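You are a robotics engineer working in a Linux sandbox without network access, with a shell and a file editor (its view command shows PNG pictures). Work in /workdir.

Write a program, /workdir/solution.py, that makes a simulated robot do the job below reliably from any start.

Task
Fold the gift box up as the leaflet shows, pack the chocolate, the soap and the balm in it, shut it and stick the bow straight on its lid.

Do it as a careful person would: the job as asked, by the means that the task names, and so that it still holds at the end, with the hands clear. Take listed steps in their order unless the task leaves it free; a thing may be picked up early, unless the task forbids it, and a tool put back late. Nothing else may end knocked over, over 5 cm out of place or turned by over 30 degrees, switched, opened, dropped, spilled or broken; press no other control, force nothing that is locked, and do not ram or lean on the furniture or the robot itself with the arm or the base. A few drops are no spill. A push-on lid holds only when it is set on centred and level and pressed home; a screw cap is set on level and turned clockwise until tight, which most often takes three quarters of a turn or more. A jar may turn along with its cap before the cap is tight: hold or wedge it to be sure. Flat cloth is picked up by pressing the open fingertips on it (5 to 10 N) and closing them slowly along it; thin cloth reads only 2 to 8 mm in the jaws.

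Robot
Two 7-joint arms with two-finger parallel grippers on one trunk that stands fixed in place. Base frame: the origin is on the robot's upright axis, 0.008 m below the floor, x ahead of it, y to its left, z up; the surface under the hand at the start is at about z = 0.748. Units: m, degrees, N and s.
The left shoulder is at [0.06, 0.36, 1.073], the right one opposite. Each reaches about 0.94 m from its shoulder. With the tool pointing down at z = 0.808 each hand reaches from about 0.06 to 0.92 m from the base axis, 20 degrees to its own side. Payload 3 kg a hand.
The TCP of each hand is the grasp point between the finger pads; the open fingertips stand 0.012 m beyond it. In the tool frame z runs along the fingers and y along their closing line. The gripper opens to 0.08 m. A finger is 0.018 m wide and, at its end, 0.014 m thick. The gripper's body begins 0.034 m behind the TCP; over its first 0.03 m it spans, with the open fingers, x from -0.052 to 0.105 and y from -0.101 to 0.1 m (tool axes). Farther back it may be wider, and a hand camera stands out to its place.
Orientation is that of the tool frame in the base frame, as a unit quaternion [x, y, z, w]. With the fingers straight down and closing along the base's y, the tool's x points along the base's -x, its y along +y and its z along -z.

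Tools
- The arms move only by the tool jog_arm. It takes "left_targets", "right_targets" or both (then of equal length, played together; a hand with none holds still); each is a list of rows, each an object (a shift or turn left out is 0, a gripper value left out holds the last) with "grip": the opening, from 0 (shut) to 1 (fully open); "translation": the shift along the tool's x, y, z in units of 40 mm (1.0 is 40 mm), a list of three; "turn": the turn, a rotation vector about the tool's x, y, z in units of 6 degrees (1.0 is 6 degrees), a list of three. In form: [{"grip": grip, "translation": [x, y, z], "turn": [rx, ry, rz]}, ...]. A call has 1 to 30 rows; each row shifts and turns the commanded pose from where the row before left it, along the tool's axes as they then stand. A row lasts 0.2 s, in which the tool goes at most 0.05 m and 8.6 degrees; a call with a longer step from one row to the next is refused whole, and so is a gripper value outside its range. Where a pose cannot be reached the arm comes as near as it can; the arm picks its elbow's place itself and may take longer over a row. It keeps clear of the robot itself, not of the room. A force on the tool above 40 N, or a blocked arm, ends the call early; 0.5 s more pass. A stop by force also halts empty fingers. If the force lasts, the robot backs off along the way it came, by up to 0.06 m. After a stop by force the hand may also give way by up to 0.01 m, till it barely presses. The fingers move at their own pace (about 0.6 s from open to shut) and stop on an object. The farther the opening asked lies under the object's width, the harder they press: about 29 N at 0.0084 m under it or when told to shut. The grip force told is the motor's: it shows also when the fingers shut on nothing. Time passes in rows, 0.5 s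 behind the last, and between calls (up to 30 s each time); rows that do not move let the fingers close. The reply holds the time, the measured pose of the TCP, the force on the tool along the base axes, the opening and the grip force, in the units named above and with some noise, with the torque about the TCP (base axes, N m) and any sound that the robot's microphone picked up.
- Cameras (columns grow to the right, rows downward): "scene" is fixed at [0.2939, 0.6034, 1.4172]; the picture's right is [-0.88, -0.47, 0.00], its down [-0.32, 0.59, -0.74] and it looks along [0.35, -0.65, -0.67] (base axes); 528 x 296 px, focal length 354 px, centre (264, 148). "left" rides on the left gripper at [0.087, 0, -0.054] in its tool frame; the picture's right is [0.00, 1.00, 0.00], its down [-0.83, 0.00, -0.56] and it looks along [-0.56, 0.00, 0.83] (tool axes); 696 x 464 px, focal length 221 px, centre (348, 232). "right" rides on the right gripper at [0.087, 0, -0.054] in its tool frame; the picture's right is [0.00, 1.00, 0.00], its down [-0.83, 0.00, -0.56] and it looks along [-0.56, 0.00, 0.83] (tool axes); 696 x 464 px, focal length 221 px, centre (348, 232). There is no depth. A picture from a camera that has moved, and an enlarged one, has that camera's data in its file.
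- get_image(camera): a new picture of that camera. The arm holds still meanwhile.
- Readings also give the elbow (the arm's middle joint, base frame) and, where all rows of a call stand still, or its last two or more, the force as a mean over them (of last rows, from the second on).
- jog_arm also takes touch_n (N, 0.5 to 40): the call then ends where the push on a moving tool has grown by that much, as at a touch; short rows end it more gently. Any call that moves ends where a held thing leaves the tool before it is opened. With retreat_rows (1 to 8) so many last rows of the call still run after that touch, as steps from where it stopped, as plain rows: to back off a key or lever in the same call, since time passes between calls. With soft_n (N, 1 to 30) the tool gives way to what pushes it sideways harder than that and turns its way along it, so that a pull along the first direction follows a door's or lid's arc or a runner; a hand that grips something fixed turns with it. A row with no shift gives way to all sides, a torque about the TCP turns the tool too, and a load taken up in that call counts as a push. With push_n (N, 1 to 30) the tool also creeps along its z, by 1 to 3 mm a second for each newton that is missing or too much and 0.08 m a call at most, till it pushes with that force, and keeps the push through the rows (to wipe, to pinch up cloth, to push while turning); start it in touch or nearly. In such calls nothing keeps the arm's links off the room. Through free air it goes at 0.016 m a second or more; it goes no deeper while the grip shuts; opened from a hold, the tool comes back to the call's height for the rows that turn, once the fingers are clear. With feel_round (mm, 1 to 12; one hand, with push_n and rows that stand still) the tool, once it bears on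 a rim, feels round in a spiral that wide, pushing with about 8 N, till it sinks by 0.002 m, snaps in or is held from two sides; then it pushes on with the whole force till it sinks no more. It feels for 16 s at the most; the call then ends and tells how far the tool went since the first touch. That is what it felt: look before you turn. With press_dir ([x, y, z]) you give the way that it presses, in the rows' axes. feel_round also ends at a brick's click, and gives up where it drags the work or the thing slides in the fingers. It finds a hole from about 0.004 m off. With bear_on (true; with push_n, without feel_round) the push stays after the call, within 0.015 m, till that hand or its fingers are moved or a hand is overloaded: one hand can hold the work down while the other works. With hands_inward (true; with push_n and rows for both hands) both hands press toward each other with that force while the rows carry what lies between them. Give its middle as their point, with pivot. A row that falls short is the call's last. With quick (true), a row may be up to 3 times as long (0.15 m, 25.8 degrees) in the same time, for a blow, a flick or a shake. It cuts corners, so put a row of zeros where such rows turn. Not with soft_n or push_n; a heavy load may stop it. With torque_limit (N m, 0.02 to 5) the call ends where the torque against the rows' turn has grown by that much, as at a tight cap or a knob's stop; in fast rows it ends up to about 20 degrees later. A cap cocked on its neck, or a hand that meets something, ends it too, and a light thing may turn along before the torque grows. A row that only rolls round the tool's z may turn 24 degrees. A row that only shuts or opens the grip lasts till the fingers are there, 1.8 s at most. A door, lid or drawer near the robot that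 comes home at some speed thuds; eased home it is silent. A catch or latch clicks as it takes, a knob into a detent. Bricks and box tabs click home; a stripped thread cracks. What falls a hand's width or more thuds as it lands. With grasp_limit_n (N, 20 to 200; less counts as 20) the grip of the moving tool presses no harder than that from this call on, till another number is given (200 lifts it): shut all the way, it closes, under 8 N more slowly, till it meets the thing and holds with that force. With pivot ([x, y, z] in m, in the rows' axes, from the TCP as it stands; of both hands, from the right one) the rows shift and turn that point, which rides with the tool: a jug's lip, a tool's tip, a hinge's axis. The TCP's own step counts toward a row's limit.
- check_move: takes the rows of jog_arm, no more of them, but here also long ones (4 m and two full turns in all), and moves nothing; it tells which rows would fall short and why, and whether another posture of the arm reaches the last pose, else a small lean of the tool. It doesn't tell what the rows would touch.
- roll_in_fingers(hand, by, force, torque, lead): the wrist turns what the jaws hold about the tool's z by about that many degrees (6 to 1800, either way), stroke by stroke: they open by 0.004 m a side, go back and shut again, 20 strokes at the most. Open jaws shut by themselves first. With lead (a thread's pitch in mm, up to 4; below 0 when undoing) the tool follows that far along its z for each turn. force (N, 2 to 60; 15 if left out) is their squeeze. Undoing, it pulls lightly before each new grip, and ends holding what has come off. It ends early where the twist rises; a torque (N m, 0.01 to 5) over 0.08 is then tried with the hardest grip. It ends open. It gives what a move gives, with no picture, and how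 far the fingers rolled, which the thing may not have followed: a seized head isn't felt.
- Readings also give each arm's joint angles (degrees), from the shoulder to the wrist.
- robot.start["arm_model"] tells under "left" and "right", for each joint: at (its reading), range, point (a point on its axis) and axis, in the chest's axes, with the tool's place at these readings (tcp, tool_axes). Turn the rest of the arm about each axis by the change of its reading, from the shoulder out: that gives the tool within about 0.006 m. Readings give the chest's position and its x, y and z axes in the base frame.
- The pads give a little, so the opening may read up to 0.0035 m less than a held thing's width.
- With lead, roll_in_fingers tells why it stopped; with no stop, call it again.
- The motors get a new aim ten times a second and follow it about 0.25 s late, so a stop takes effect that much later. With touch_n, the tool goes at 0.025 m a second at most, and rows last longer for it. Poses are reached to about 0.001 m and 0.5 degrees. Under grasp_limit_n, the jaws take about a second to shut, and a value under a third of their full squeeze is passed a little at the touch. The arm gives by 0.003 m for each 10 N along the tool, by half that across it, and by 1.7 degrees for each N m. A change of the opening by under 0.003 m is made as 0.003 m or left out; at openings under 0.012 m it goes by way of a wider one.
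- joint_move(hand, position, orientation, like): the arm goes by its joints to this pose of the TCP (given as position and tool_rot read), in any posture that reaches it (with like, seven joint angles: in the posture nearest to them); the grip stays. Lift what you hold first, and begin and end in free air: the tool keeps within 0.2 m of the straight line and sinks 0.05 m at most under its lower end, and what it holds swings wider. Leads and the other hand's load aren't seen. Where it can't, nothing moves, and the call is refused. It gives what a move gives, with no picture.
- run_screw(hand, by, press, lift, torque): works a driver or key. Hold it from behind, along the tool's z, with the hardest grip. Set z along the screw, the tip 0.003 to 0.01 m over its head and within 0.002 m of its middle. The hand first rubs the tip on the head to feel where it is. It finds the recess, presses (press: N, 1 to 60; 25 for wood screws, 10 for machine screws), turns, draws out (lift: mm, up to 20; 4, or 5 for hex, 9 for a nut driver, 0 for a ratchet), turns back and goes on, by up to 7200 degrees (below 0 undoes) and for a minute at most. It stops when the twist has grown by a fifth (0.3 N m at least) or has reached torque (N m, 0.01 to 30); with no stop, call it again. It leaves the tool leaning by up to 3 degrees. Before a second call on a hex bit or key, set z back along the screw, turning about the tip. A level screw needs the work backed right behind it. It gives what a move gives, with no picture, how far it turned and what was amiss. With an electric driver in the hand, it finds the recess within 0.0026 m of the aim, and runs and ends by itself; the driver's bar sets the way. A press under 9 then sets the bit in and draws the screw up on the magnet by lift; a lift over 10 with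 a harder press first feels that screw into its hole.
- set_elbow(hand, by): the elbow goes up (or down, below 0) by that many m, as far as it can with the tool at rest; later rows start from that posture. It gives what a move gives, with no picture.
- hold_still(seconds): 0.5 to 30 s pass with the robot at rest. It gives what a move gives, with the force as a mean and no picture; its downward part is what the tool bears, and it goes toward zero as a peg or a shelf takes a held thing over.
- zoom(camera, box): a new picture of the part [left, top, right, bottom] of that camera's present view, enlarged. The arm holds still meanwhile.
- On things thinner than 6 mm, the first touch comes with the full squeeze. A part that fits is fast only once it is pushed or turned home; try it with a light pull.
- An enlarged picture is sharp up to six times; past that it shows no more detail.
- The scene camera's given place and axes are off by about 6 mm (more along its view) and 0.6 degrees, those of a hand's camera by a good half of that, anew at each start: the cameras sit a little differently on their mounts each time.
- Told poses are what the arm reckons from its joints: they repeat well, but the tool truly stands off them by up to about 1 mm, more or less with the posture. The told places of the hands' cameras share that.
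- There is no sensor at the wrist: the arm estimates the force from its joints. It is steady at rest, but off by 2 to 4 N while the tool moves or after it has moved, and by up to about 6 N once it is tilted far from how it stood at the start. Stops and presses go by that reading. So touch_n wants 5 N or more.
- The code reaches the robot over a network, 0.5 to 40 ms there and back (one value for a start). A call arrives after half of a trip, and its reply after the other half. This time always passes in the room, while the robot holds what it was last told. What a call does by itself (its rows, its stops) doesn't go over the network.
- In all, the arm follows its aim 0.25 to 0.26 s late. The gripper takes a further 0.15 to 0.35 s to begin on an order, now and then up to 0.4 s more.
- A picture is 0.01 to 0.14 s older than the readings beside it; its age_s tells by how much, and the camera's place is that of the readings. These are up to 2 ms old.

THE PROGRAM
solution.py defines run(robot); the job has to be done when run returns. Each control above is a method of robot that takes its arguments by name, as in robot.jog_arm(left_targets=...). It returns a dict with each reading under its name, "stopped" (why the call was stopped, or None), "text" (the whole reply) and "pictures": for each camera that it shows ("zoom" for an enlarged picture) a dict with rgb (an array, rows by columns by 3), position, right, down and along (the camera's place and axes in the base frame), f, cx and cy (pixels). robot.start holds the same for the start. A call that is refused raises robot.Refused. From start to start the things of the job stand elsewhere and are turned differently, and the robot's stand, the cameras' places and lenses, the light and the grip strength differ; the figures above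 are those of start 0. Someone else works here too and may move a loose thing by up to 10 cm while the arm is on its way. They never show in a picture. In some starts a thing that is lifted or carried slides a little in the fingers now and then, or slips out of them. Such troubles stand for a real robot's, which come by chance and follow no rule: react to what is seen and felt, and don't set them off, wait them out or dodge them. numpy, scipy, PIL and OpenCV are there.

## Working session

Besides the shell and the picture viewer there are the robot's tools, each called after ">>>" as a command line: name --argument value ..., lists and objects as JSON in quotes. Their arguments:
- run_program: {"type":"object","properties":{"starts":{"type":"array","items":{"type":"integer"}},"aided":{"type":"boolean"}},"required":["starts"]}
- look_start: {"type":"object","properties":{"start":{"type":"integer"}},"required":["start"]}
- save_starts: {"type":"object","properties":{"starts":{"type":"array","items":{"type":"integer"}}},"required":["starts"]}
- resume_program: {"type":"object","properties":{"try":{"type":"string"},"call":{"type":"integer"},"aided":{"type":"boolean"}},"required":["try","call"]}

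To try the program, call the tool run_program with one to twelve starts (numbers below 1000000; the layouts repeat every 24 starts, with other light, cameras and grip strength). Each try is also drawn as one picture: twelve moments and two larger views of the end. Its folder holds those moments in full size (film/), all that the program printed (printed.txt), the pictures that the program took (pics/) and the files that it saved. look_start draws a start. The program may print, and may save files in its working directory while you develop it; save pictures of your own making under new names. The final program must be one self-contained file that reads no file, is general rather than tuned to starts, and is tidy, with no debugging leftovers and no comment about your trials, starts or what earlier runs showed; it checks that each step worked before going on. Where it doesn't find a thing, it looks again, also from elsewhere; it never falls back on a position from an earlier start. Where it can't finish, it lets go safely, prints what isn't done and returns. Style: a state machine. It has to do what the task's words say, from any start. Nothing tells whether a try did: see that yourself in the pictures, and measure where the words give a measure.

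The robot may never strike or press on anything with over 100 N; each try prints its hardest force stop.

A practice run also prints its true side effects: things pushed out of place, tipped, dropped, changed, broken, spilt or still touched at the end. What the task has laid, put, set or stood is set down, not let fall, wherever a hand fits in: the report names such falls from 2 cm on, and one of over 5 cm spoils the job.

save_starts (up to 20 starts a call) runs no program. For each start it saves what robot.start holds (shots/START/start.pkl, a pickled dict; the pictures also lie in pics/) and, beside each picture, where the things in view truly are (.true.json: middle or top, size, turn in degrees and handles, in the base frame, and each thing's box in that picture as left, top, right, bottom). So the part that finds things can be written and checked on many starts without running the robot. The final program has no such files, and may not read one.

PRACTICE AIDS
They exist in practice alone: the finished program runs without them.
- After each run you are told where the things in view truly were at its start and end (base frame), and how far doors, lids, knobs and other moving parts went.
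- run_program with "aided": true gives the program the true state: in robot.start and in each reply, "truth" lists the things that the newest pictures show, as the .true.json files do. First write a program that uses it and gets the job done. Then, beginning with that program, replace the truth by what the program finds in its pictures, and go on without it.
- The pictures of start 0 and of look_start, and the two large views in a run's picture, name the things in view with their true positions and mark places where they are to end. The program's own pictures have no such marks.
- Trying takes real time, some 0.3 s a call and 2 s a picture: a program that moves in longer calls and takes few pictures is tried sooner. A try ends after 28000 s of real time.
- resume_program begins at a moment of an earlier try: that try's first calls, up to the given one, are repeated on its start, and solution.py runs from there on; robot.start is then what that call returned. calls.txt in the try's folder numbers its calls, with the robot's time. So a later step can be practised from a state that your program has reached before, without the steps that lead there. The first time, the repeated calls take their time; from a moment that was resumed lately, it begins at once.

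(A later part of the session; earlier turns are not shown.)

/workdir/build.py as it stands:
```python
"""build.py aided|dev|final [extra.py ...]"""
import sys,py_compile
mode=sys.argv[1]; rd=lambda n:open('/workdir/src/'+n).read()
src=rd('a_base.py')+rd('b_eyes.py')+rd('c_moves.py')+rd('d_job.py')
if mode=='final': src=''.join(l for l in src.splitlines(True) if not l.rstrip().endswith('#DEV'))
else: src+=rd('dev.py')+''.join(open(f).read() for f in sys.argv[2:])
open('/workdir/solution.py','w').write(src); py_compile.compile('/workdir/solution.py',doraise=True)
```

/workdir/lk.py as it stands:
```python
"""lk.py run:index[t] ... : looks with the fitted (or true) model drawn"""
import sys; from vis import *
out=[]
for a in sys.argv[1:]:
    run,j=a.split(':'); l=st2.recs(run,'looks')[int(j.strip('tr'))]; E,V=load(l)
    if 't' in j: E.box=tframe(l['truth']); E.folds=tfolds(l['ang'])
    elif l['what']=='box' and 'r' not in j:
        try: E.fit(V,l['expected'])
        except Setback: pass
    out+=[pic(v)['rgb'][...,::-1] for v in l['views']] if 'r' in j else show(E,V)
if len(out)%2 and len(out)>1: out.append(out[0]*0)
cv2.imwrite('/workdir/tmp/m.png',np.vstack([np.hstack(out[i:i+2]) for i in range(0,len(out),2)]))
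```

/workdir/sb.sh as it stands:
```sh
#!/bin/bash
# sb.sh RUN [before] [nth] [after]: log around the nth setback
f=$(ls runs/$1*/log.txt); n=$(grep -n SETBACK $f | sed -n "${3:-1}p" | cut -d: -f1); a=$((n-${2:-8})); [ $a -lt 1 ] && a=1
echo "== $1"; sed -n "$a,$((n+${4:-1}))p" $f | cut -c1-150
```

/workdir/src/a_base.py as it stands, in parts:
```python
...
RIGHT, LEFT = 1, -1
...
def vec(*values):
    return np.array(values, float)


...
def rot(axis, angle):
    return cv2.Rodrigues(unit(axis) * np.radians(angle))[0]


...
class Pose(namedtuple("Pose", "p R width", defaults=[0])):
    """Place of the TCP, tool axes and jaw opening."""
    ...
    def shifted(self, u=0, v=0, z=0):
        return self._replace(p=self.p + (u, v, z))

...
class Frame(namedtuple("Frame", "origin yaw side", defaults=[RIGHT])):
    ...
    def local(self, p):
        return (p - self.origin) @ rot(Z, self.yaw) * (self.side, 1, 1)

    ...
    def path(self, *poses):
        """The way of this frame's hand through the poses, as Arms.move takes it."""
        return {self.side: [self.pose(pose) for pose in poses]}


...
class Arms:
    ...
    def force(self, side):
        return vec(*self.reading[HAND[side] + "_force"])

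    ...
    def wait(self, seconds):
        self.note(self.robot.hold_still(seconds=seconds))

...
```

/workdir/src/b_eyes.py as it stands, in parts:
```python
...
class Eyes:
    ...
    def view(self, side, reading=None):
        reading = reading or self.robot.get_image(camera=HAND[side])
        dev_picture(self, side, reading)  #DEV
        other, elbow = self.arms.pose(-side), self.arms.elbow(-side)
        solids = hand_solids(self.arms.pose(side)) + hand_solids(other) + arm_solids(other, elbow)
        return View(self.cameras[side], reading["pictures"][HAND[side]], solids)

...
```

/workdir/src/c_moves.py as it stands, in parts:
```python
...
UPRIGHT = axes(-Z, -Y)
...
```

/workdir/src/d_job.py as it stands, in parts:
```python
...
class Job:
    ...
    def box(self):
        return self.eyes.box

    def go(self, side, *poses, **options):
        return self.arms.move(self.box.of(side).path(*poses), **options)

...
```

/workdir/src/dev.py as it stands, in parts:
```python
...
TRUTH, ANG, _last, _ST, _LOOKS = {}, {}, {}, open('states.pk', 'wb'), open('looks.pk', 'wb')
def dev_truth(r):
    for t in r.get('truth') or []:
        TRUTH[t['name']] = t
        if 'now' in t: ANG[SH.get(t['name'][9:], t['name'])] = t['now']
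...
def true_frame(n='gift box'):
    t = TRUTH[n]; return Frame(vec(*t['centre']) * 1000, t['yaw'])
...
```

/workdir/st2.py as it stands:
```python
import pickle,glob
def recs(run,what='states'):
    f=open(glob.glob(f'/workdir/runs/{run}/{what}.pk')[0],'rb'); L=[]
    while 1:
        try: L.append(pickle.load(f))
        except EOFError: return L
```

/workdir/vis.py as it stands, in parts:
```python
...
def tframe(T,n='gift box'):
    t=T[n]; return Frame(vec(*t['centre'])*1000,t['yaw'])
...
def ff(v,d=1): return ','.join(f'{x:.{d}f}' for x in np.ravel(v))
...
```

```bash
cd /workdir && sed -n '/^begin_packing/,$p' runs/063_start55/log.txt | cut -c1-130 | head -90
```

```text
begin_packing 297.5
inspect_box 303.4
  fit#7 0.85 d[0,0 y-0] err[0,0,1 y-0] lid=61/62
  see#7 chocolate 0.27
  see#7 soap 0.28
  see#7 balm 0.48
seek_gift 305.4
  see#8 chocolate 0.75 err[0,0 y0]
  see#8 soap 0.86 err[0,0 y-0]
  see#8 balm 1.00 err[2,-2 y0]
  see#8 bow 0.87 err[1,-2 y0]
pick_gift 307.9
  see#9 chocolate 0.73 err[0,-1 y0]
  see#10 chocolate 0.67 err[0,0 y0]
  chocolate 317.0  | 0,0,-1 y0 R[292,-15,24]F[1,1,2]w41.5
pack_gift 317.9
  down 324.0  | 0,0,-1 y0 R[-30,4,29]F[-1,0,1]w41.5
    chocolate -30,5,8 y-1 t0
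inspect_box 326.2
  fit#12 0.83 d[0,0 y0] err[1,0,1 y-0] lid=61/62
  see#12 chocolate 0.72 err[1,1 y-0]
  see#12 soap 0.20
  see#12 balm 0.51
seek_gift 328.1
  see#13 soap 0.86 err[1,0 y-0]
  see#13 balm 1.00 err[2,-2 y0]
  see#13 bow 0.91 err[1,-1 y0]
pick_gift 330.4
  see#14 soap 0.79 err[1,-2 y1]
  see#15 soap 0.77 err[1,-3 y2]
  soap 339.3  | -1,0,-1 y0 R[207,-10,24]F[-1,1,2]w53.2
pack_gift 341.0
  down 346.1  | -1,0,-1 y0 R[24,-12,29]F[-1,-1,1]w53.2
   ! 347.1 stopped in row 1 (right hand): the force on the tool passed its limit at 40 N (the reading
SETBACK stopped in row 1 (right hand): the force on the tool passed its limit at 40 N
  last 347.1  | -1,0,-1 y0 L[290,-41,230]F[-1,-1,-2]w59.7 R[23,-12,29]F[0,-1,0]w58.2
let_go 347.1
begin_packing 353.9
inspect_box 356.1
  fit#18 0.84 d[4,0 y1] err[1,-1,1 y0] lid=62/62
  see#18 chocolate 0.78 err[0,1 y0]
  see#18 soap 0.69 err[0,-1 y-0]
  see#18 balm 0.47
seek_gift 358.0
  see#19 balm 1.00 err[2,-2 y0]
  see#19 bow 0.88 err[1,-2 y0]
pick_gift 360.4
  see#20 balm 1.00 err[3,-1 y0]
  see#21 balm 0.94 err[5,-2 y0]
  balm 368.6  | -1,1,-1 y-0 R[220,74,25]F[-1,1,2]w44.2
   ! 369.8 stopped in row 2 (right hand): the held thing left the tool; the commanded pose is now the
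SETBACK the balm is not in the hand
  last 370.5  | -1,1,-1 y-0 L[294,-36,230]F[0,-2,-2]w71.7 R[219,74,107]F[-1,-1,-1]w13.0
let_go 370.5
begin_packing 376.0
inspect_box 378.8
  fit#23 0.87 d[1,0 y-0] err[1,-1,1 y0] lid=62/62
  see#23 chocolate 0.77 err[1,1 y1]
  see#23 soap 0.67 err[1,-1 y1]
  see#23 balm 0.47
seek_gift 380.7
  see#24 balm 1.00 err[2,-2 y0]
  see#24 bow 0.89 err[1,-2 y0]
pick_gift 383.2
  see#25 balm 1.00 err[3,-1 y0]
  see#26 balm 0.97 err[5,-1 y0]
  balm 390.9  | -1,1,-1 y-0 R[220,73,25]F[0,0,0]w44.2
pack_gift 391.8
   ! 394.0 stopped in row 8 (right hand): the held thing left the tool; the commanded pose is now the
SETBACK the balm is not in the hand
  last 396.1  | -1,1,-1 y-0 L[291,-40,230]F[0,-1,-2]w79.6 R[28,-10,105]F[-2,-1,1]w0.0
let_go 396.1
begin_packing 402.7
inspect_box 405.1
  fit#28 0.84 d[0,0 y0] err[2,0,1 y0] lid=62/62
  see#28 chocolate 0.77 err[1,2 y0]
  see#28 soap 0.69 err[1,-1 y-0]
  see#28 balm 0.57
seek_gift 407.7
  see#29 balm 0.92 err[0,1 y0]
  see#29 bow 0.87 err[1,-2 y0]
pick_gift 410.9
  see#30 balm 0.76
  see#31 balm 0.61
seek_gift 415.9
  see#32 balm 0.96 err[0,1 y0]
  see#32 bow 0.86 err[1,-2 y0]
pick_gift 418.2
  see#33 balm 0.76
  see#34 balm 0.59
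```

```bash
cd /workdir && sed -n '/^begin_packing/,$p' runs/063_start56/log.txt | cut -c1-130 | sed -n 32,62p; ./sb.sh 063_start57 14 1 12; ./sb.sh 063_start52 8 1 22;  ./sb.sh 063_start52 10 2 2; ./sb.sh 063_start54 8 1 2
```

```text
pack_gift 350.5
  down 355.4  | -1,0,0 y0 R[23,-12,29]F[0,0,-1]w53.3
    soap 22,-21,10 y0 t0
inspect_box 357.6
  fit#18 0.87 d[3,-1 y0] err[1,0,0 y0] lid=61/61
  see#18 chocolate 0.53 err[0,3 y-0]
  see#18 soap 0.72 err[1,0 y-1]
  see#18 balm 0.80
seek_gift 358.7
  see#19 balm 1.00 err[2,-1 y0]
  see#19 bow 0.94 err[0,0 y0]
pick_gift 362.1
  see#20 balm 0.99 err[3,-2 y0]
  see#21 balm 0.64
seek_gift 366.2
  see#22 balm 1.00 err[3,-2 y0]
  see#22 bow 0.94 err[1,-1 y0]
pick_gift 367.3
  see#23 balm 0.99 err[2,-2 y0]
  see#24 balm 0.70
seek_gift 370.8
  see#25 balm 1.00 err[2,-1 y0]
  see#25 bow 0.94 err[0,0 y0]
pick_gift 371.9
  see#26 balm 0.99 err[3,-2 y0]
  see#27 balm 0.67
seek_gift 375.3
  see#28 balm 1.00 err[3,-2 y0]
  see#28 bow 0.93 err[0,-1 y0]
pick_gift 376.4
  see#29 balm 0.99 err[2,-2 y0]
== 063_start57
hold_front 172.9
  fit#4 0.94 d[-1,0 y-0] err[0,-1,0 y-1] front=90/90 back=87/87 lid=98/98
  pinch 188.0  | -1,0,0 y-0 R[61,-56,47]F[-1,2,1]w1.9
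fold_ears 189.2
  fe 198.7 lfe=138 | -1,1,0 y1 L[82,-28,44]F[-4,1,0]w0.0
  be 217.9 b=90 lbe=143 lfe=80 lw=-2 | -1,2,0 y-0 L[77,51,41]F[0,2,1]w19.0
  ears 220.8 lid=9 | -1,2,0 y-0
raise_side 220.8
  scoop 224.4 li=9 lo=17 lt=10 | 0,4,0 y-1
  raised 230.8 b=89 lfe=90 li=-0 lo=90 lt=0 | -2,1,4 y-0 t3
  fit#5 0.68 d[7,0 y0] err[9,-1,-4 y0] back=81/89 lid=100/98 o=45/90
right_back 230.8
lock_side 230.8
   ! 236.3 stopped in row 8 (right hand): the force on the tool passed its limit at 49 N (the reading
SETBACK stopped in row 8 (right hand): the force on the tool passed its limit at 49 N
  last 236.3 li=5 lo=63 lt=5 lw=-0 | 21,4,9 y-1 t6 L[136,2,98]F[-4,2,2]w55.1 R[74,-55,45]F[4,0,0]w1.9
let_go 236.3
hold_front 247.2
  fit#7 0.81 d[27,11 y3] err[1,-1,0 y0] front=90/90 back=91/91 lid=101/101 fe=95/87 be=85/143 o=26/63 t=39/1 i=99/1
  pinch 258.1 b=91 lfe=87 li=1 lid=13 lt=1 rw=-1 | -39,20,0 y16 R[60,-56,47]F[-1,2,-1]w0.0
SETBACK the right hand does not hold the card
  last 258.1  | -39,20,0 y16 L[319,-36,230]F[0,1,1]w66.9 R[60,-56,47]F[-1,2,-1]w0.0
let_go 258.1
hold_front 264.2
  fit#9 0.88 d[-40,20 y16] err[-1,0,0 y-0] front=90/90 back=91/91 lid=104/104 fe=90/87 be=91/88 o=10/43 t=-15/1 i=90/1
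  pinch 275.0 lbe=88 lid=11 lo=43 rw=2 | -9,42,0 y3 R[60,-56,47]F[-1,2,2]w0.0
SETBACK the right hand does not hold the card
== 063_start52
  fit#5 0.98 d[-1,1 y-0] err[-1,-1,0 y-0] back=89/89 lid=95/96 o=46/89
right_back 238.7
lock_side 238.7
  105 245.2 lbe=90 li=10 lo=90 lt=90 | 0,1,0 y0 L[73,-7,61]F[-5,-3,6]w37.7
  shut 251.5 li=107 lt=73 | 0,1,0 y0 L[84,-7,32]F[-4,3,4]w6.2
  seat 252.4  | 0,1,0 y0 L[84,-7,32]F[-6,-2,16]w6.2
  seat 254.5 li=103 | 0,0,0 y0 L[84,-7,32]F[1,2,0]w8.8
   ! 255.5 stopped in row 1 (left hand): the force on the tool passed its limit at 40 N (the readings
SETBACK stopped in row 1 (left hand): the force on the tool passed its limit at 40 N
  last 255.5 li=105 | 0,1,0 y0 L[84,-7,28]F[-2,0,0]w8.6 R[60,-56,46]F[-1,0,-1]w1.8
let_go 255.5
hold_front 266.4
  fit#7 0.93 d[0,0 y-0] err[1,-1,0 y-1] front=89/89 back=87/88 lid=96/95 fe=84/90 be=90/90 o=88/90 t=98/73 i=86/105
  pinch 278.1  | 0,0,0 y-0 R[60,-57,47]F[1,1,0]w1.8
right_back 279.3
lock_side 279.3
  105 286.3  | -1,1,0 y-0 L[73,-8,61]F[-2,-1,2]w37.7
  shut 292.6 li=101 lt=79 | -1,2,0 y-0 L[84,-7,31]F[-4,1,2]w6.5
  seat 293.5  | -1,2,0 y-0 L[84,-7,31]F[-5,-2,14]w6.5
  seat 295.6 li=99 | -1,2,0 y-0 L[84,-8,31]F[-2,1,-1]w8.8
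  seat 296.8 li=93 lt=87 | -1,2,0 y-0 L[84,-8,28]F[-2,-1,7]w6.5
  seat 297.8  | -1,2,0 y-0 L[84,-8,28]F[-4,-2,16]w6.5
  seat 300.2  | -1,2,0 y-0 L[84,-8,28]F[0,2,-1]w20.3
  shut 302.3  | -1,2,0 y-0 L[84,-8,30]F[-3,2,0]w6.5
  seat 303.2  | -1,2,0 y-0 L[84,-8,30]F[-5,0,11]w6.5
   ! 305.3 heard: click, click
  seat 305.3  | -1,2,0 y-0 L[84,-8,30]F[0,2,0]w8.8
  done 308.7  | -1,1,0 y-0
fold_tuck 308.7
  fit#8 0.99 d[-1,1 y-0] err[-1,0,0 y0] lid=96/97 tuck=1/0
  pinch 319.4  | -1,1,0 y-0 L[45,38,215]F[-2,2,2]w1.8
== 063_start52
  off 482.0  | -8,-7,0 y-2
shut_lid 482.0
  fit#31 0.95 d[-9,-8 y-2] err[-1,-1,0 y-0] lid=141/141 tuck=57/60
  cup 506.2 b=91 lid=68 tuck=110 | 2,2,0 y0 R[-30,-41,92]F[0,0,2]w32.0
  p168 508.9 lid=77 tuck=100 | 2,-3,0 y0 R[-30,-65,78]F[-1,3,3]w45.0
  p176 510.0 lid=85 tuck=95 | 2,-3,0 y0 R[-30,-66,65]F[0,1,2]w45.0
  p180 510.8 lid=89 tuck=91 | 2,-3,0 y0 R[-30,-67,58]F[0,0,2]w45.0
  p182 511.5 lid=91 tuck=89 | 2,-3,0 y0 R[-30,-67,55]F[0,1,2]w45.0
  off 523.2  | 2,-3,0 y0
  fit#32 0.92 d[2,-4 y0] err[0,0,0 y0] lid=200/182 tuck=89/88 w=98/88 w=64/88
SETBACK the lid is not shut
  last 525.3  | 0,0,0 y-0 L[261,-34,120]F[-1,-1,5]w79.6 R[-33,-62,171]F[-1,1,1]w45.0
let_go 525.3
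== 063_start54
right_back 138.0
  back 144.2 b=85 lid=9 rbe=86 | 1,1,0 y0
lock_side 144.2
  105 150.6 rbe=90 rfe=90 ri=10 ro=90 rt=91 | 1,1,0 y0 R[73,-8,60]F[2,-1,2]w37.6
  shut 156.8 ri=108 rt=73 | 1,1,0 y0 R[84,-8,32]F[1,0,5]w6.2
  seat 157.7  | 1,1,0 y0 R[84,-8,32]F[4,-4,16]w6.2
  seat 159.8 ri=103 rt=74 | 1,0,0 y0 R[84,-8,32]F[-3,1,-2]w8.6
   ! 160.7 stopped in row 1 (right hand): the force on the tool passed its limit at 40 N (the reading
SETBACK stopped in row 1 (right hand): the force on the tool passed its limit at 40 N
  last 160.7 ri=106 | 1,0,0 y0 L[59,-57,47]F[-1,-1,1]w1.8 R[83,-7,28]F[-1,0,1]w17.4
let_go 160.7
```

```bash
cd /workdir && python3 lk.py 063_start56:21r 063_start56:20r 063_start55:31r 063_start55:29r
```

```text
(no output)
```

View /workdir/tmp/m.png

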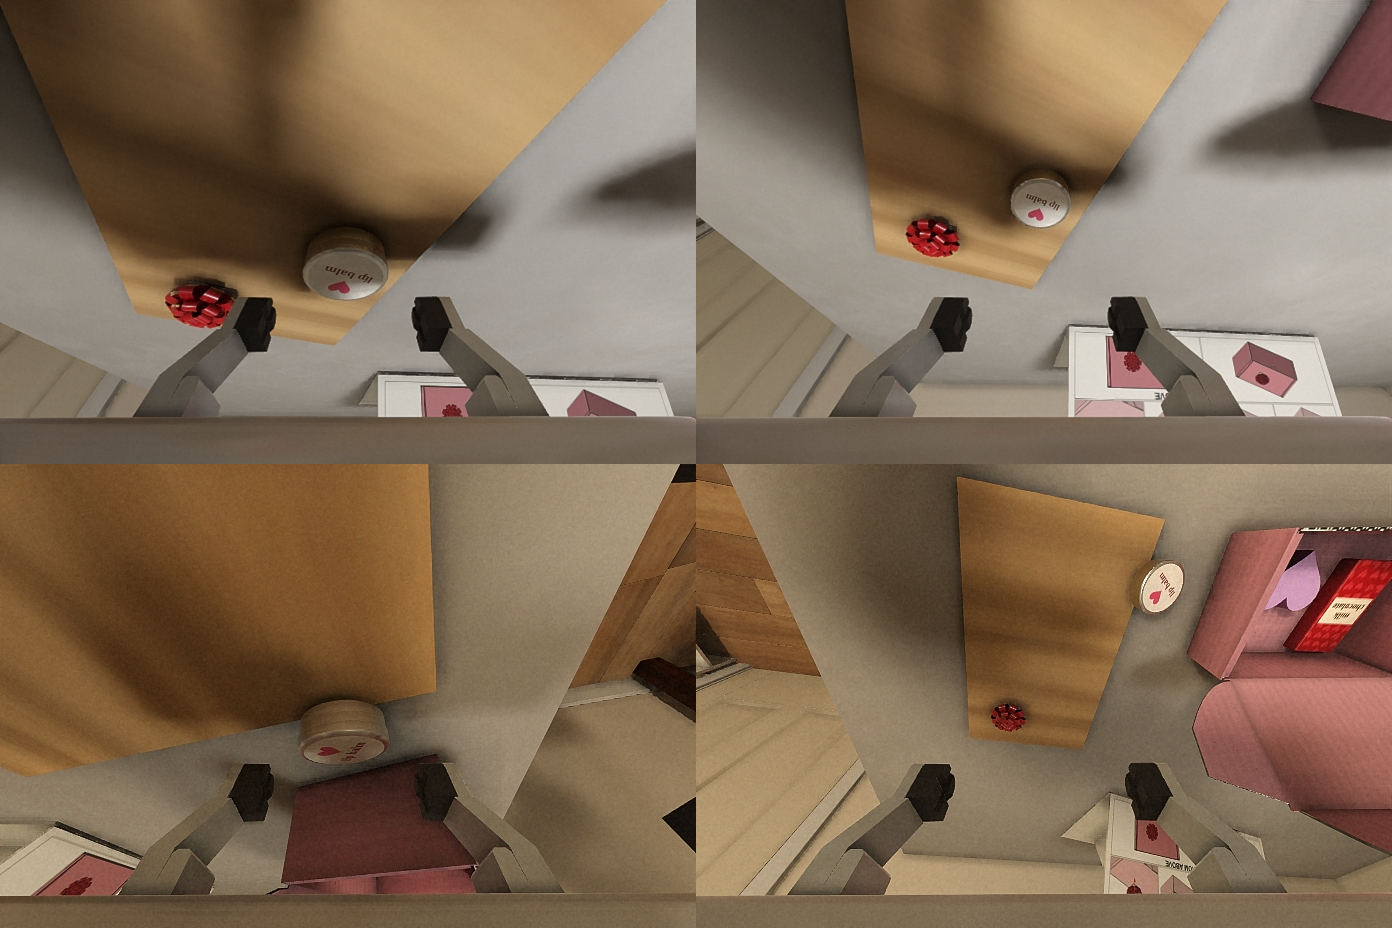

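```bash
cd /workdir && cat > tmp/g1.py <<'E'
import sys; sys.path.insert(0,'/workdir')
import st2,numpy as np
from scipy.spatial.transform import Rotation as Ro
for run in sys.argv[1:]:
    L=st2.recs(run,'looks'); S=st2.recs(run,'states'); out=[]
    for l in L:
        if l['state']=='pack_gift' and l['what']=='extra':
            r=l['views'][-1]['reading']; R=Ro.from_quat(r['right_tool_rot']).as_matrix(); p=np.array(r['right_position'])
            for n in('chocolate','soap','balm'):
                d=(np.array(l['truth'][n]['centre'])-p)@R*1000
                if np.linalg.norm(d)<40: out.append(f"{n[:4]}{np.round(d).astype(int)}t{l['truth'][n]['tilt']} w{r['right_width']*1000:.1f} F{r['right_grasp_force']:.0f}")
    print(run[-2:],*out)
E
python3 tmp/g1.py 062_start49 063_start{48,51,52,53,54,55,56}; cat tmp/s1.py; python3 tmp/s1.py 063_start55 366 371 balm | cut -c1-220;  python3 tmp/s1.py 063_start55 389 397 balm | cut -c1-220
```

```text
49 choc[ 1  0 11]t0 w41.4 F19 soap[-9  0  9]t0 w53.2 F18 balm[-1  1 10]t0 w44.3 F20
48 choc[1 0 9]t0 w41.5 F18 soap[10  1  7]t0 w53.3 F17 balm[1 1 8]t0 w44.6 F17
51 choc[-1  0  9]t0 w41.5 F19 soap[8 0 7]t0 w53.2 F18 balm[-2  1  8]t0 w44.5 F19
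52 choc[ 0  0 12]t0 w41.6 F20 soap[9 0 7]t0 w53.3 F20 balm[ 0  0 10]t1 w44.5 F18
53 choc[-10   0  10]t0 w41.6 F19 soap[8 0 7]t0 w53.3 F18 balm[-2  0  8]t0 w44.3 F18
54 choc[1 0 9]t0 w41.6 F17 soap[9 0 8]t0 w53.2 F17 balm[-1  0  8]t0 w44.4 F17
55 choc[-1  0  9]t0 w41.5 F19 soap[7 0 8]t0 w53.2 F18 soap[ 7 -1 20]t0 w58.2 F0
56 choc[ 1  0 10]t0 w41.4 F17 soap[8 0 8]t0 w53.3 F19
import sys; sys.path.insert(0,'/workdir')
from vis import *
run,t0,t1=sys.argv[1],float(sys.argv[2]),float(sys.argv[3]); names=sys.argv[4:]
for r in st2.recs(run):
    if t0<=r['t']<=t1:
        T={t['name']:t for t in r.get('truth') or []}
        print(r['t'],'R',ff(vec(*r['right_position'])*1000,0),'F',ff(r['right_force'],0),'w',round(r['right_width']*1000),*[f"{n[-6:]}:{ff(vec(*T[n]['centre'])*1000,0)} y{T[n].get('yaw')} t{T[n].get('tilt')}" for n in names if n in T],[l for l in r['text'].split('\n') if l.startswith('heard')] or '')
366.7 R 663,-70,760 F 1,1,2 w 66 balm:665,-65,750 y-94.0 t0 
368.6 R 663,-70,760 F 1,1,2 w 44 balm:667,-67,750 y-94.0 t0 
369.8 R 663,-70,843 F -0,1,-1 w 29 balm:664,-67,750 y-98.0 t0 
370.5 R 663,-70,842 F -1,1,-1 w 13 balm:664,-67,750 y-98.0 t0 
389.2 R 662,-71,760 F 0,0,-0 w 66 balm:664,-67,750 y-98.0 t0 
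390.9 R 662,-71,760 F 0,0,-0 w 44 balm:665,-68,750 y-97.0 t0 
391.8 R 662,-72,842 F 1,2,-2 w 44 balm:666,-69,832 y-97.0 t0 
394.0 R 570,24,840 F 2,-1,1 w 29 balm:568,-5,747 y-127.0 t15 
396.1 R 562,113,839 F -1,2,1 w 0 balm:568,-5,747 y-127.0 t15 
```

```bash
cd /workdir && python3 lk.py 063_start57:5 063_start57:6r 063_start52:5 && python3 -c "
import cv2; a=cv2.imread('tmp/m.png'); cv2.imwrite('tmp/m.png',cv2.resize(a,None,fx=.8,fy=.8,interpolation=cv2.INTER_AREA))"; grep -h -A1 "raised" runs/063*/log.txt | cut -c1-120
```

```text
  raised 142.6 rbe=89 rfe=86 ri=1 ro=87 rt=1 | -2,1,0 y1
  fit#3 0.98 d[0,1 y0] err[2,1,0 y-0] back=75/75 lid=80/80 o=44/87
--
  raised 252.5 lfe=90 li=1 lo=90 lt=1 | -2,0,0 y-0
  fit#5 0.98 d[-1,-1 y-0] err[1,-2,0 y-0] back=90/90 lid=94/94 o=46/90
--
  raised 140.9 rbe=89 rfe=86 ri=1 ro=88 rt=1 | -1,1,0 y1
  fit#3 0.98 d[-2,1 y0] err[-1,0,0 y-0] back=73/73 lid=81/80 o=46/88
--
  raised 241.5 lfe=90 li=1 lo=89 lt=1 | -1,0,0 y-0
  fit#5 0.97 d[-1,0 y0] err[0,-1,0 y0] back=89/89 lid=95/96 o=46/89
--
  raised 143.9 rbe=89 rfe=85 ri=1 ro=88 rt=1 | -1,3,0 y-0
  fit#3 0.97 d[0,1 y0] err[1,-2,0 y1] back=74/75 lid=82/82 o=45/88
--
  raised 238.7 lfe=89 li=1 lo=89 lt=1 | 0,1,0 y0
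  fit#5 0.98 d[-1,1 y-0] err[-1,-1,0 y-0] back=89/89 lid=95/96 o=46/89
--
  raised 157.3 rbe=89 rfe=86 ri=1 ro=88 rt=1 | -1,2,0 y1
  fit#4 0.99 d[1,1 y0] err[1,-1,0 y-0] back=75/74 lid=83/83 o=45/88
--
  raised 248.2 lfe=90 li=1 lo=90 lt=4 | 0,1,0 y0
  fit#6 0.99 d[-2,1 y0] err[-1,0,0 y0] back=89/89 lid=97/97 o=47/90
--
  raised 138.0 rbe=89 rfe=86 ri=1 ro=88 rt=1 | 1,1,0 y0
  fit#3 0.98 d[0,1 y-0] err[0,0,0 y-0] back=76/75 lid=82/82 o=46/88
--
  raised 290.1 lfe=89 li=1 lo=89 lt=5 | 0,1,0 y0
  fit#7 0.98 d[-2,1 y0] err[-2,0,0 y0] back=90/89 lid=95/96 o=46/89
--
  raised 148.4 rbe=89 rfe=86 ri=1 ro=89 rt=1 | 0,3,-1 y1
  fit#3 0.98 d[1,2 y0] err[1,-1,1 y-0] back=75/74 lid=82/82 o=46/89
--
  raised 248.2 lfe=89 li=1 lo=89 lt=6 | -1,0,-1 y0
  fit#5 0.91 d[-3,0 y1] err[-1,-1,1 y0] back=91/89 lid=96/96 o=47/89
--
  raised 152.2 rbe=89 rfe=85 ri=1 ro=88 rt=1 | -2,2,0 y1
  fit#4 0.96 d[0,1 y0] err[2,-1,0 y-0] back=75/75 lid=83/83 o=45/88
--
  raised 262.2 lfe=89 li=1 lo=88 lt=8 | 0,1,0 y1
  fit#6 0.99 d[0,1 y0] err[0,-1,0 y-0] back=89/89 lid=96/97 o=47/88
--
  raised 139.7 rbe=88 rfe=85 ri=1 ro=87 rt=1 | -1,3,0 y1
  fit#3 0.98 d[0,0 y1] err[2,-3,0 y0] back=73/73 lid=83/83 o=45/87
--
  raised 230.8 b=89 lfe=90 li=-0 lo=90 lt=0 | -2,1,4 y-0 t3
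  fit#5 0.68 d[7,0 y0] err[9,-1,-4 y0] back=81/89 lid=100/98 o=45/90
```

View /workdir/tmp/m.png

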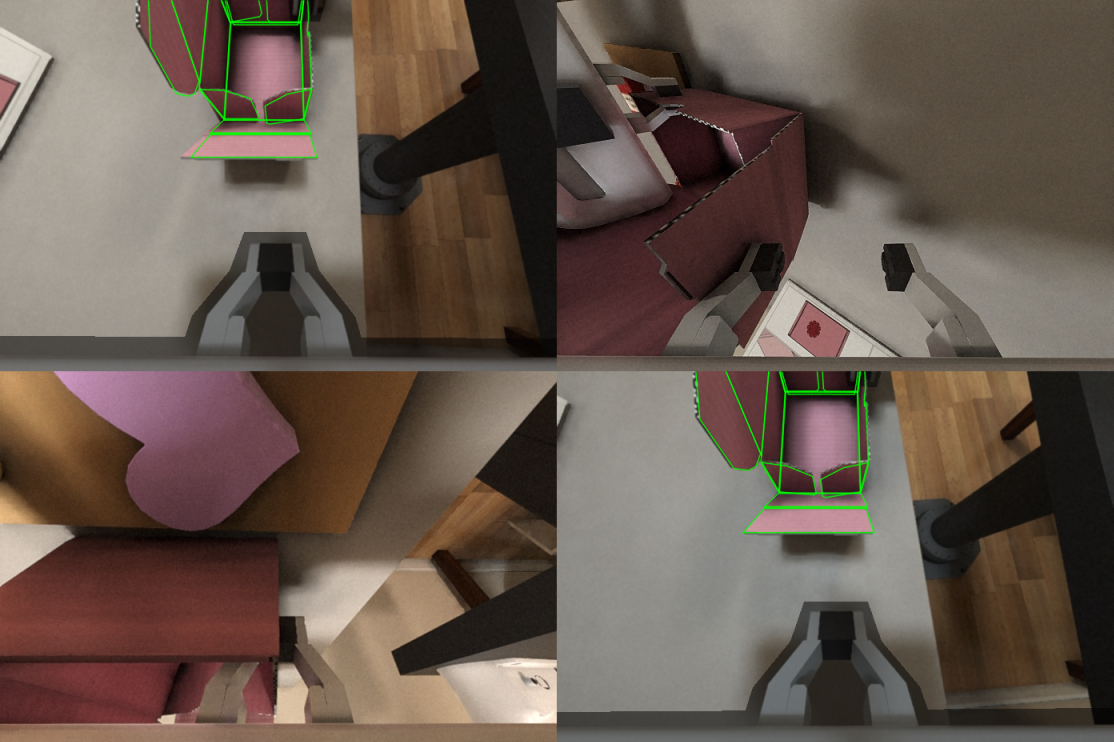

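```bash
cd /workdir && cat > tmp/s2.py <<'E'
"""s2.py run t0 t1 look shortnames : readings in the (true) box frame of a look"""
import sys; sys.path.insert(0,'/workdir')
from vis import *
run,t0,t1,j=sys.argv[1],float(sys.argv[2]),float(sys.argv[3]),int(sys.argv[4]); names=sys.argv[5:]
B=tframe(st2.recs(run,'looks')[j]['truth'])
SH = {'front wall': 'f', 'back wall': 'b', 'lid': 'lid', 'tuck flap': 'tuck','':'box'}
for _m in ('left', 'right'): SH.update({_m + ' outer wall': _m[0] + 'o', _m + ' wall top': _m[0] + 't', _m + ' inner wall': _m[0] + 'i', _m + ' front ear': _m[0] + 'fe', _m + ' back ear': _m[0] + 'be', _m + ' lid wing': _m[0] + 'w'})
for r in st2.recs(run):
    if t0<=r['t']<=t1:
        T={SH.get(t['name'][9:],t['name']) if t['name'].startswith('gift box') else t['name']:t for t in r.get('truth') or []}
        print(r['t'],*[f"{h[0].upper()}{ff(B.local(vec(*r[h+'_position'])*1000),0)} F{ff(vec(*r[h+'_force'])@rot(Z,B.yaw),0)} w{r[h+'_width']*1000:.0f}" for h in('left','right')],*[f"{n}:{ff(B.local(vec(*T[n]['centre'])*1000),0)}"+(f"/{T[n]['now']:.0f}" if 'now' in T[n] else '') for n in names if n in T],*[l for l in r['text'].split('\n') if l.startswith('heard')])
E
python3 tmp/s2.py 063_start57 217 237 4 box f b lo li ro; echo; python3 tmp/s2.py 063_start52 228 245 4 box f b lo li ro
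```

```text
217.9 L-76,51,41 F-0,2,1 w19 R60,-57,47 F0,2,7 w2 box:-1,1,0 f:-2,-55,29/90 b:-0,57,30/90 lo:-117,3,0/0 ro:85,0,30/90
220.8 L-241,-18,131 F0,-0,1 w0 R59,-57,47 F1,2,7 w2 box:-1,1,0 f:-2,-55,29/90 b:-1,57,30/90 li:-181,2,0/-0 ro:85,0,30/90
222.7 L-218,-33,26 F1,-1,1 w0 R60,-33,84 F-0,1,1 w2 box:-1,3,20 f:-1,-39,68/90 b:-1,66,28/90 lo:-117,4,21/0 li:-181,5,21/-0 ro:86,13,48/90
224.4 L-198,-33,38 F-0,1,0 w0 R60,-56,47 F1,4,6 w2 box:0,3,0 f:-1,-53,29/89 lo:-115,7,9/17 li:-171,8,37/9 ro:86,1,30/90
226.3 L-100,-35,107 F-1,-1,-0 w0 R60,-57,47 F1,3,8 w2 box:-1,1,4 f:-1,-55,34/90 lo:-86,2,39/90 li:-81,2,103/1 ro:86,-0,30/90
228.8 L-101,-34,107 F0,1,-1 w0 R60,-57,47 F1,3,8 w2 box:-2,1,4 f:-1,-55,34/90 lo:-86,2,39/90 li:-81,2,103/1 ro:86,-0,30/90
230.8 L-240,-17,130 F1,-1,-0 w0 R59,-58,47 F-0,2,8 w2 box:-2,0,4 f:-1,-56,33/90 b:-0,57,34/89 li:-151,2,78/-0 ro:85,0,30/90
234.2 L-230,2,130 F1,1,-1 w56 R59,-58,47 F-1,2,8 w2 box:-2,0,3 f:-1,-56,33/90 b:-0,57,34/89 li:-151,1,77/-0 ro:85,0,30/90
236.3 L-136,3,98 F-4,2,2 w55 R73,-56,45 F4,-0,0 w2 box:21,3,9 f:22,-53,38/90 lo:-75,8,47/63 li:-93,8,108/4 ro:110,-1,30/90

230.6 L-217,-34,27 F-3,0,4 w0 R61,-33,84 F-1,1,-2 w2 box:0,3,20 f:1,-38,68/90 b:0,66,28/90 lo:-116,3,21/0 li:-180,3,22/0 ro:87,13,48/90
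232.3 L-196,-34,38 F-3,1,2 w0 R60,-56,47 F0,1,7 w2 box:1,2,0 f:0,-54,30/89 lo:-113,4,9/17 li:-170,6,37/10 ro:87,0,30/90
234.2 L-100,-35,107 F-4,1,4 w0 R60,-56,47 F1,1,7 w2 box:0,2,0 f:0,-55,30/89 lo:-86,3,30/89 li:-82,2,94/5 ro:86,0,30/90
236.8 L-100,-35,107 F-4,1,4 w0 R60,-56,47 F-1,1,6 w2 box:0,2,0 f:0,-55,30/89 lo:-86,3,30/89 li:-82,2,94/5 ro:86,0,30/90
238.7 L-239,-19,130 F-3,-0,3 w0 R60,-56,47 F0,1,7 w2 box:0,1,0 f:0,-55,30/89 b:1,57,30/89 li:-152,2,67/1 ro:86,0,30/90
241.8 L-229,1,130 F-1,-2,1 w56 R60,-56,47 F-2,2,5 w2 box:0,1,0 f:0,-55,30/89 b:-0,57,30/89 li:-152,2,67/1 ro:86,0,30/90
243.9 L-88,-7,73 F-3,-1,3 w55 R60,-56,47 F-2,1,6 w2 box:0,1,0 f:0,-55,30/90 lo:-85,1,30/90 li:-54,1,74/13 ro:86,0,30/90
```

```bash
cd /workdir && python3 tmp/s2.py 063_start57 252 259 7 box f lid tuck ro rw| cut -c1-200; python3 tmp/s2.py 063_start57 270 276 9 box f lid tuck ro rw| cut -c1-200;  python3 tmp/s2.py 063_start57 183 189 4 box f lid tuck ro rw| cut -c1-200
```

```text
252.1 L-318,-37,230 F1,-0,-0 w67 R8,-91,190 F-1,1,-1 w14 box:0,0,0 f:0,-56,29/90 lid:0,44,114/10 tuck:-0,28,194/0 ro:86,-0,30/90 rw:100,44,115/-1
253.3 L-319,-38,230 F1,-1,-0 w67 R9,-92,190 F-0,2,-1 w14 box:0,0,0 f:0,-56,29/90 lid:0,44,114/10 tuck:-0,28,194/0 ro:86,-0,30/90 rw:100,44,115/-1
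255.7 L-319,-38,230 F0,1,1 w67 R67,-57,71 F-2,2,0 w30 box:-39,19,0 f:-24,-35,29/90 lid:-51,59,113/13 ro:43,42,30/90 rw:45,86,114/-1
256.8 L-319,-38,230 F0,1,1 w67 R60,-57,47 F-1,2,-1 w30 box:-39,19,0 f:-24,-35,29/90 lid:-51,59,113/13 ro:43,42,30/90 rw:45,86,114/-1
258.1 L-319,-38,230 F0,1,1 w67 R60,-57,47 F-1,2,-1 w0 box:-39,19,0 f:-24,-35,29/90 lid:-51,59,113/13 ro:43,42,30/90 rw:45,86,114/-1
270.2 L-258,11,230 F-0,-1,1 w79 R50,-118,190 F1,3,-0 w12 box:0,0,0 f:-0,-56,29/90 lid:-1,42,113/13 tuck:-1,22,192/0 ro:85,-0,30/90 rw:99,42,114/-1
272.6 L-258,10,230 F2,-1,1 w79 R66,-56,71 F0,1,0 w30 box:-10,42,0 f:-7,-14,29/90 lid:-13,85,113/11 ro:76,46,30/90 rw:87,91,115/2
273.7 L-258,10,230 F2,-1,1 w79 R59,-56,48 F-1,3,2 w30 box:-10,42,0 f:-7,-14,29/90 ro:76,46,30/90 rw:87,91,115/2
275.0 L-258,10,230 F2,-2,1 w79 R59,-56,47 F-1,2,2 w0 box:-10,42,0 f:-7,-14,29/90 ro:76,46,30/90 rw:87,91,115/2
183.6 L-289,-40,230 F1,-1,1 w40 R41,-81,190 F1,3,-1 w0 box:0,0,0 f:-1,-56,29/90 lid:-0,51,114/11 tuck:0,40,195/0 ro:86,-1,30/90 rw:100,50,115/1
185.6 L-290,-40,230 F1,-1,0 w40 R66,-58,70 F-2,2,1 w30 box:-1,1,0 f:-1,-55,29/90 lid:-1,52,114/11 tuck:-1,40,195/0 ro:85,1,30/90 rw:99,52,115/1
186.7 L-290,-40,230 F1,-1,-0 w40 R60,-58,47 F-1,2,1 w30 box:-1,1,0 f:-1,-55,29/90 lid:-1,52,114/11 ro:85,1,30/90 rw:99,52,115/1
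188.0 L-290,-40,230 F1,-1,-0 w40 R60,-58,47 F-1,2,1 w2 box:-1,-1,0 f:-1,-56,30/90 lid:-0,50,115/11 ro:85,-2,30/90 rw:100,49,116/1
```

```bash
cd /workdir
grep -n -E " 55[2-6]\.[0-9]" runs/063_start54/calls.txt | cut -c1-100; cat > tmp/x_bow.py <<'E'
def dev_begin(job, state):
    dev_truth(job.robot.start); job.eyes.view(RIGHT); job.eyes.view(LEFT)
    def sync():
        job.eyes.box = true_frame(); return job.box.local(true_frame('bow').origin)
    def nudge(sign, z, n, tag, step=0.8):
        b = sync(); B0, W0 = job.box, true_frame('bow'); place = Pose(vec(b[0], b[1], 0), UPRIGHT, 70); out = []
        job.go(RIGHT, place.shifted(z=110)); job.go(RIGHT, place.shifted(z=z), place.shifted(u=sign * 9, z=z), step=15)
        for k in range(n):
            job.go(RIGHT, place.shifted(u=sign * (13 + 2 * k), z=z), step=step)
            out.append(f"{B0.local(true_frame().origin)[0]:.0f}/{B0.local(true_frame('bow').origin)[0] - b[0]:.0f}")
        job.go(RIGHT, place.shifted(z=z), place.shifted(z=110)); print(tag, sign, z, *out, 'yaw', TRUTH['bow']['yaw'])
    def press(depth, secs):
        b = sync(); place = Pose(vec(b[0], b[1], 0), UPRIGHT)
        job.go(RIGHT, place.shifted(z=110)); job.go(RIGHT, place.shifted(z=100)); job.go(RIGHT, place.shifted(z=94 - depth), step=2.5); job.arms.wait(secs)
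        f = job.arms.force(RIGHT)[2]; job.go(RIGHT, place.shifted(z=110), step=10); return f'press {f:.0f}N {secs}s'
    nudge(-1, 78, 3, 'none'); nudge(1, 74, 3, 'none')
    for depth, secs, z in ((11, 3, 78), (11, 3, 74), (6, 3, 74), (3, 1, 74), (11, 12, 74)):
        nudge(-1, z, 5, press(depth, secs)); nudge(1, z, 5, 'again')
    return None
E
python3 build.py dev tmp/x_bow.py
```

```text
346:346 552.3 s jog_arm
347:347 553.5 s jog_arm
348:348 554.2 s jog_arm
349:349 555.6 s jog_arm
350:350 555.7 s get_image
351:351 555.8 s get_image
```

>>> resume_program --try "063_start54" --call 351 --aided true

```text
start 54: the program ran to its end; ended at 716 s after 119 calls; force stops 1, the hardest at 40 N; side effects: none; picture: runs/064_start54/film.png
truly, at the start (base frame, m): gift box middle [0.598, 0.089, 0.737], turned -93.0 degrees; chocolate middle [0.616, -0.305, 0.752], turned -97.0 degrees; gift box inside top [0.602, 0.088, 0.738], turned -93.0 degrees; soap middle [0.611, -0.218, 0.753], turned -97.0 degrees; balm middle [0.705, -0.229, 0.752], turned -97.0 degrees; bow middle [0.772, -0.31, 0.755], turned -97.0 degrees; gift box front wall middle [0.512, 0.092, 0.737], turned to 0.0 degrees (shut 90.0, open 0.0); gift box right front ear middle [0.509, -0.016, 0.737], turned to -0.0 degrees (shut 90.0, open 0.0); gift box left front ear middle [0.518, 0.2, 0.737], turned to -0.0 degrees (shut 90.0, open 0.0); gift box right outer wall middle [0.593, -0.027, 0.737], turned to -0.0 degrees (shut 90.0, open 0.0); gift box right wall top middle [0.591, -0.06, 0.737], turned to 0.0 degrees (shut 90.0, open 0.0); gift box left outer wall middle [0.603, 0.204, 0.737], turned to -0.0 degrees (shut 90.0, open 0.0); gift box right inner wall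 middle [0.59, -0.091, 0.737], turned to 0.0 degrees (shut 90.0, open 0.0); gift box back wall middle [0.684, 0.085, 0.737], turned to -0.0 degrees (shut 90.0, open 0.0); gift box left wall top middle [0.604, 0.237, 0.737], turned to 0.0 degrees (shut 90.0, open 0.0); gift box right back ear middle [0.677, -0.023, 0.737], turned to 0.0 degrees (shut 90.0, open 0.0)
truly, at the end (base frame, m): bow middle [0.559, 0.014, 0.807], turned -103.0 degrees; gift box lid middle [0.562, 0.047, 0.795], turned to 91.5 degrees (shut 90.0, open 0.0); gift box right wall top middle [0.565, -0.037, 0.797], turned to 89.6 degrees (shut 90.0, open 0.0); gift box right lid wing middle [0.565, -0.031, 0.772], turned to 88.5 degrees (shut 90.0, open 0.0); gift box right inner wall middle [0.565, -0.034, 0.768], turned to 90.2 degrees (shut 90.0, open 0.0); gift box tuck flap middle [0.508, 0.045, 0.766], turned to 88.1 degrees (shut 90.0, open 0.0); gift box front wall middle [0.506, 0.045, 0.767], turned to 89.4 degrees (shut 90.0, open 0.0); gift box right outer wall middle [0.565, -0.039, 0.767], turned to 89.6 degrees (shut 90.0, open 0.0); gift box back wall middle [0.618, 0.049, 0.767], turned to 90.7 degrees (shut 90.0, open 0.0); gift box right front ear middle [0.534, -0.038, 0.766], turned to 89.5 degrees (shut 90.0, open 0.0); gift box left wall top middle [0.559, 0.131, 0.797], turned to 92.4 degrees (shut 90.0, open 0.0); gift box left lid wing middle [0.559, 0.125, 0.772], turned to 88.2 degrees (shut 90.0, open 0.0); gift box left inner wall middle [0.559, 0.128, 0.767], turned to 87.7 degrees (shut 90.0, open 0.0); gift box left outer wall middle [0.559, 0.133, 0.767], turned to 89.6 degrees (shut 90.0, open 0.0); gift box left front ear middle [0.527, 0.129, 0.766], turned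 to 89.5 degrees (shut 90.0, open 0.0); gift board middle [0.69, -0.271, 0.74], turned -97.0 degrees
truly, parts that move: gift box front wall turns from 90 (shut) to 0 (open) degrees: 0 at the start, -4.1 to 90 on the way, 89.4 at the end; gift box right front ear turns from 90 (shut) to 0 (open) degrees: -0 at the start, -0 to 138 on the way, 89.5 at the end; gift box left front ear turns from 90 (shut) to 0 (open) degrees: -0 at the start, -0 to 137.7 on the way, 89.5 at the end; gift box right outer wall turns from 90 (shut) to 0 (open) degrees: -0 at the start, -2.2 to 90.4 on the way, 89.6 at the end; gift box right wall top turns from 90 (shut) to 0 (open) degrees: 0 at the start, 0 to 101.7 on the way, 89.6 at the end; gift box left outer wall turns from 90 (shut) to 0 (open) degrees: -0 at the start, -1.6 to 90.4 on the way, 89.6 at the end; gift box right inner wall turns from 90 (shut) to 0 (open) degrees: 0 at the start, 0 to 107.8 on the way, 90.2 at the end; gift box back wall turns from 90 (shut) to 0 (open) degrees: -0 at the start, -1 to 142.4 on the way, 90.7 at the end
none -1 78 0/-1 0/-3 0/-6 yaw -88.0
none 1 74 1/1 3/4 5/7 yaw -88.0
press 25N 3s -1 78 0/0 -2/-2 -3/-5 -3/-7 -3/-9 yaw -90.0
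again 1 78 0/1 0/4 0/6 0/8 0/10 yaw -94.0
press 21N 3s -1 74 -0/-1 -1/-3 -3/-5 -5/-7 -5/-9 yaw -95.0
again 1 74 0/1 0/3 0/5 0/8 0/10 yaw -103.0
press 14N 3s -1 74 0/0 -1/-2 -1/-4 -2/-6 -3/-8 yaw -103.0
again 1 74 0/1 0/3 1/5 1/8 1/9 yaw -103.0
press 7N 1s -1 74 0/0 -2/-2 -2/-5 -2/-6 -2/-9 yaw -103.0
again 1 74 0/1 0/3 0/5 0/7 0/10 yaw -103.0
press 22N 12s -1 74 0/-0 -2/-2 -3/-4 -3/-6 -3/-8 yaw -103.0
again 1 74 0/1 0/3 0/4 0/7 0/9 yaw -103.0
```

```bash
cd /workdir; grep -h -A1 "^fold_tuck" runs/06[23]*/log.txt | grep fit | cut -c1-100; cat vis.py | tail -32; cat ed.py
```

```text
  fit#9 0.99 d[0,0 y0] err[1,0,0 y0] lid=96/97 tuck=3/0
  fit#8 1.00 d[1,2 y-0] err[1,1,1 y-0] lid=97/98 tuck=0/0
  fit#8 1.00 d[0,1 y-1] err[0,0,0 y-1] lid=97/97 tuck=1/-0
  fit#8 1.00 d[-2,0 y0] err[-2,0,0 y-0] lid=96/96 tuck=3/0
  fit#6 0.98 d[0,0 y-0] err[2,0,0 y0] lid=94/94 tuck=-1/-0
  fit#6 1.00 d[-2,0 y0] err[-1,-1,0 y1] lid=95/96 tuck=2/0
  fit#8 0.99 d[-1,1 y-0] err[-1,0,0 y0] lid=96/97 tuck=1/0
  fit#7 1.00 d[-2,1 y0] err[-2,0,0 y0] lid=97/97 tuck=3/0
  fit#8 1.00 d[-2,0 y0] err[-2,0,0 y-0] lid=95/96 tuck=3/0
  fit#6 0.94 d[-4,-1 y1] err[-3,-2,1 y0] lid=97/96 tuck=5/0
  fit#7 0.99 d[-1,0 y1] err[-1,0,0 y-0] lid=97/97 tuck=3/0
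    """(index, tag, assumed folds, fitted folds) as the job would give them"""
    n=collections.Counter(); out=[]; closed=False
    for i,l in enumerate(L):
        if l['what']!='box' or i<3: continue
        s=l['state']; n[s]+=1; k=n[s]; side=1 if n['hold_front']<2 else -1; A={}; F={}
        if s=='hold_front': F={'front':50,'back':77,'lid':88} if k==1 else {'lid':97}
        elif s=='fold_ears': A={'front':90}; F={'lid':88 if k==1 else 97}
        elif s=='raise_side' and k%2: A={('front ear',side):80,('back ear',side):85}; F={'back':84 if side>0 else 90,'lid':95}
        elif s=='raise_side': A={('front ear',side):87,('back ear',side):87}; F={'back':75 if side>0 else 89,'lid':85 if side>0 else 97,('outer',side):45}
        elif s=='lock_side': A={(x,side):90 for x in('front ear','back ear','outer','top','inner')}; A['back']=88; F={'lid':97}
        elif s=='fold_tuck': continue
        elif s in('pick_gift','pack_gift','fold_wings','stick_bow','make_room'):
            if n['shut']: A={'tuck':90}; F={'lid':180}
            else: F={'lid':61,'tuck':60}
        elif s=='insert_wings': F={'lid':68,('wing',1):52,('wing',-1):52}
        elif s=='shut': A={('wing',1):88,('wing',-1):88}; F={'lid':138,'tuck':60}
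        out.append((i,s+(str(k) if s!='pick_gift' else 'C'*n['shut']),A,F))
    return out
def show(E,V):
    row=[]
    for v in V:
        im=np.uint8(np.clip(v.rgb,0,255))[...,::-1].copy(); im[~v.free]//=2
        for r in v.rims(E.box,panels(E.folds)): cv2.polylines(im,[np.int32(np.clip(r,-3000,3000)*8)],True,(0,255,0),1,cv2.LINE_AA,3)
        row.append(im)
    return row
RUNS=[r.split('/')[-2] for r in sorted(glob.glob('/workdir/runs/0[56][157]_*/looks.pk')) if '055' not in r or '18' in r]
def load(l):
    """Eyes and views of a record of the new format"""
    E=Eyes(None,FakeArms()); E.box=Frame(*l['guess']); E.folds.update(l['folds']); E.board=l['board'] and Frame(*l['board']); V=[]
    for s,(t,m) in l['cams'].items(): E.cameras[s].tint,E.cameras[s].mount=t,m
    for v in l['views']: E.arms.reading=v['reading']; V.append(E.view(v['side'],{'pictures':{HAND[v['side']]:pic(v)}}))
    return E,V
class F:
    def __init__(s,n): s.p='/workdir/src/'+n+'.py'; s.s=open(s.p).read()
    def __enter__(s): return s
    def __exit__(s,t,*a):
        if t is None: open(s.p,'w').write(s.s)
    def rep(s,a,b):
        assert s.s.count(a)==1,(s.s.count(a),a); s.s=s.s.replace(a,b)
    def span(s,a,b,new):
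        assert s.s.count(a)==1,(s.s.count(a),a); i=s.s.index(a); j=s.s.index(b,i) if b else len(s.s); s.s=s.s[:i]+new+s.s[j:]
```

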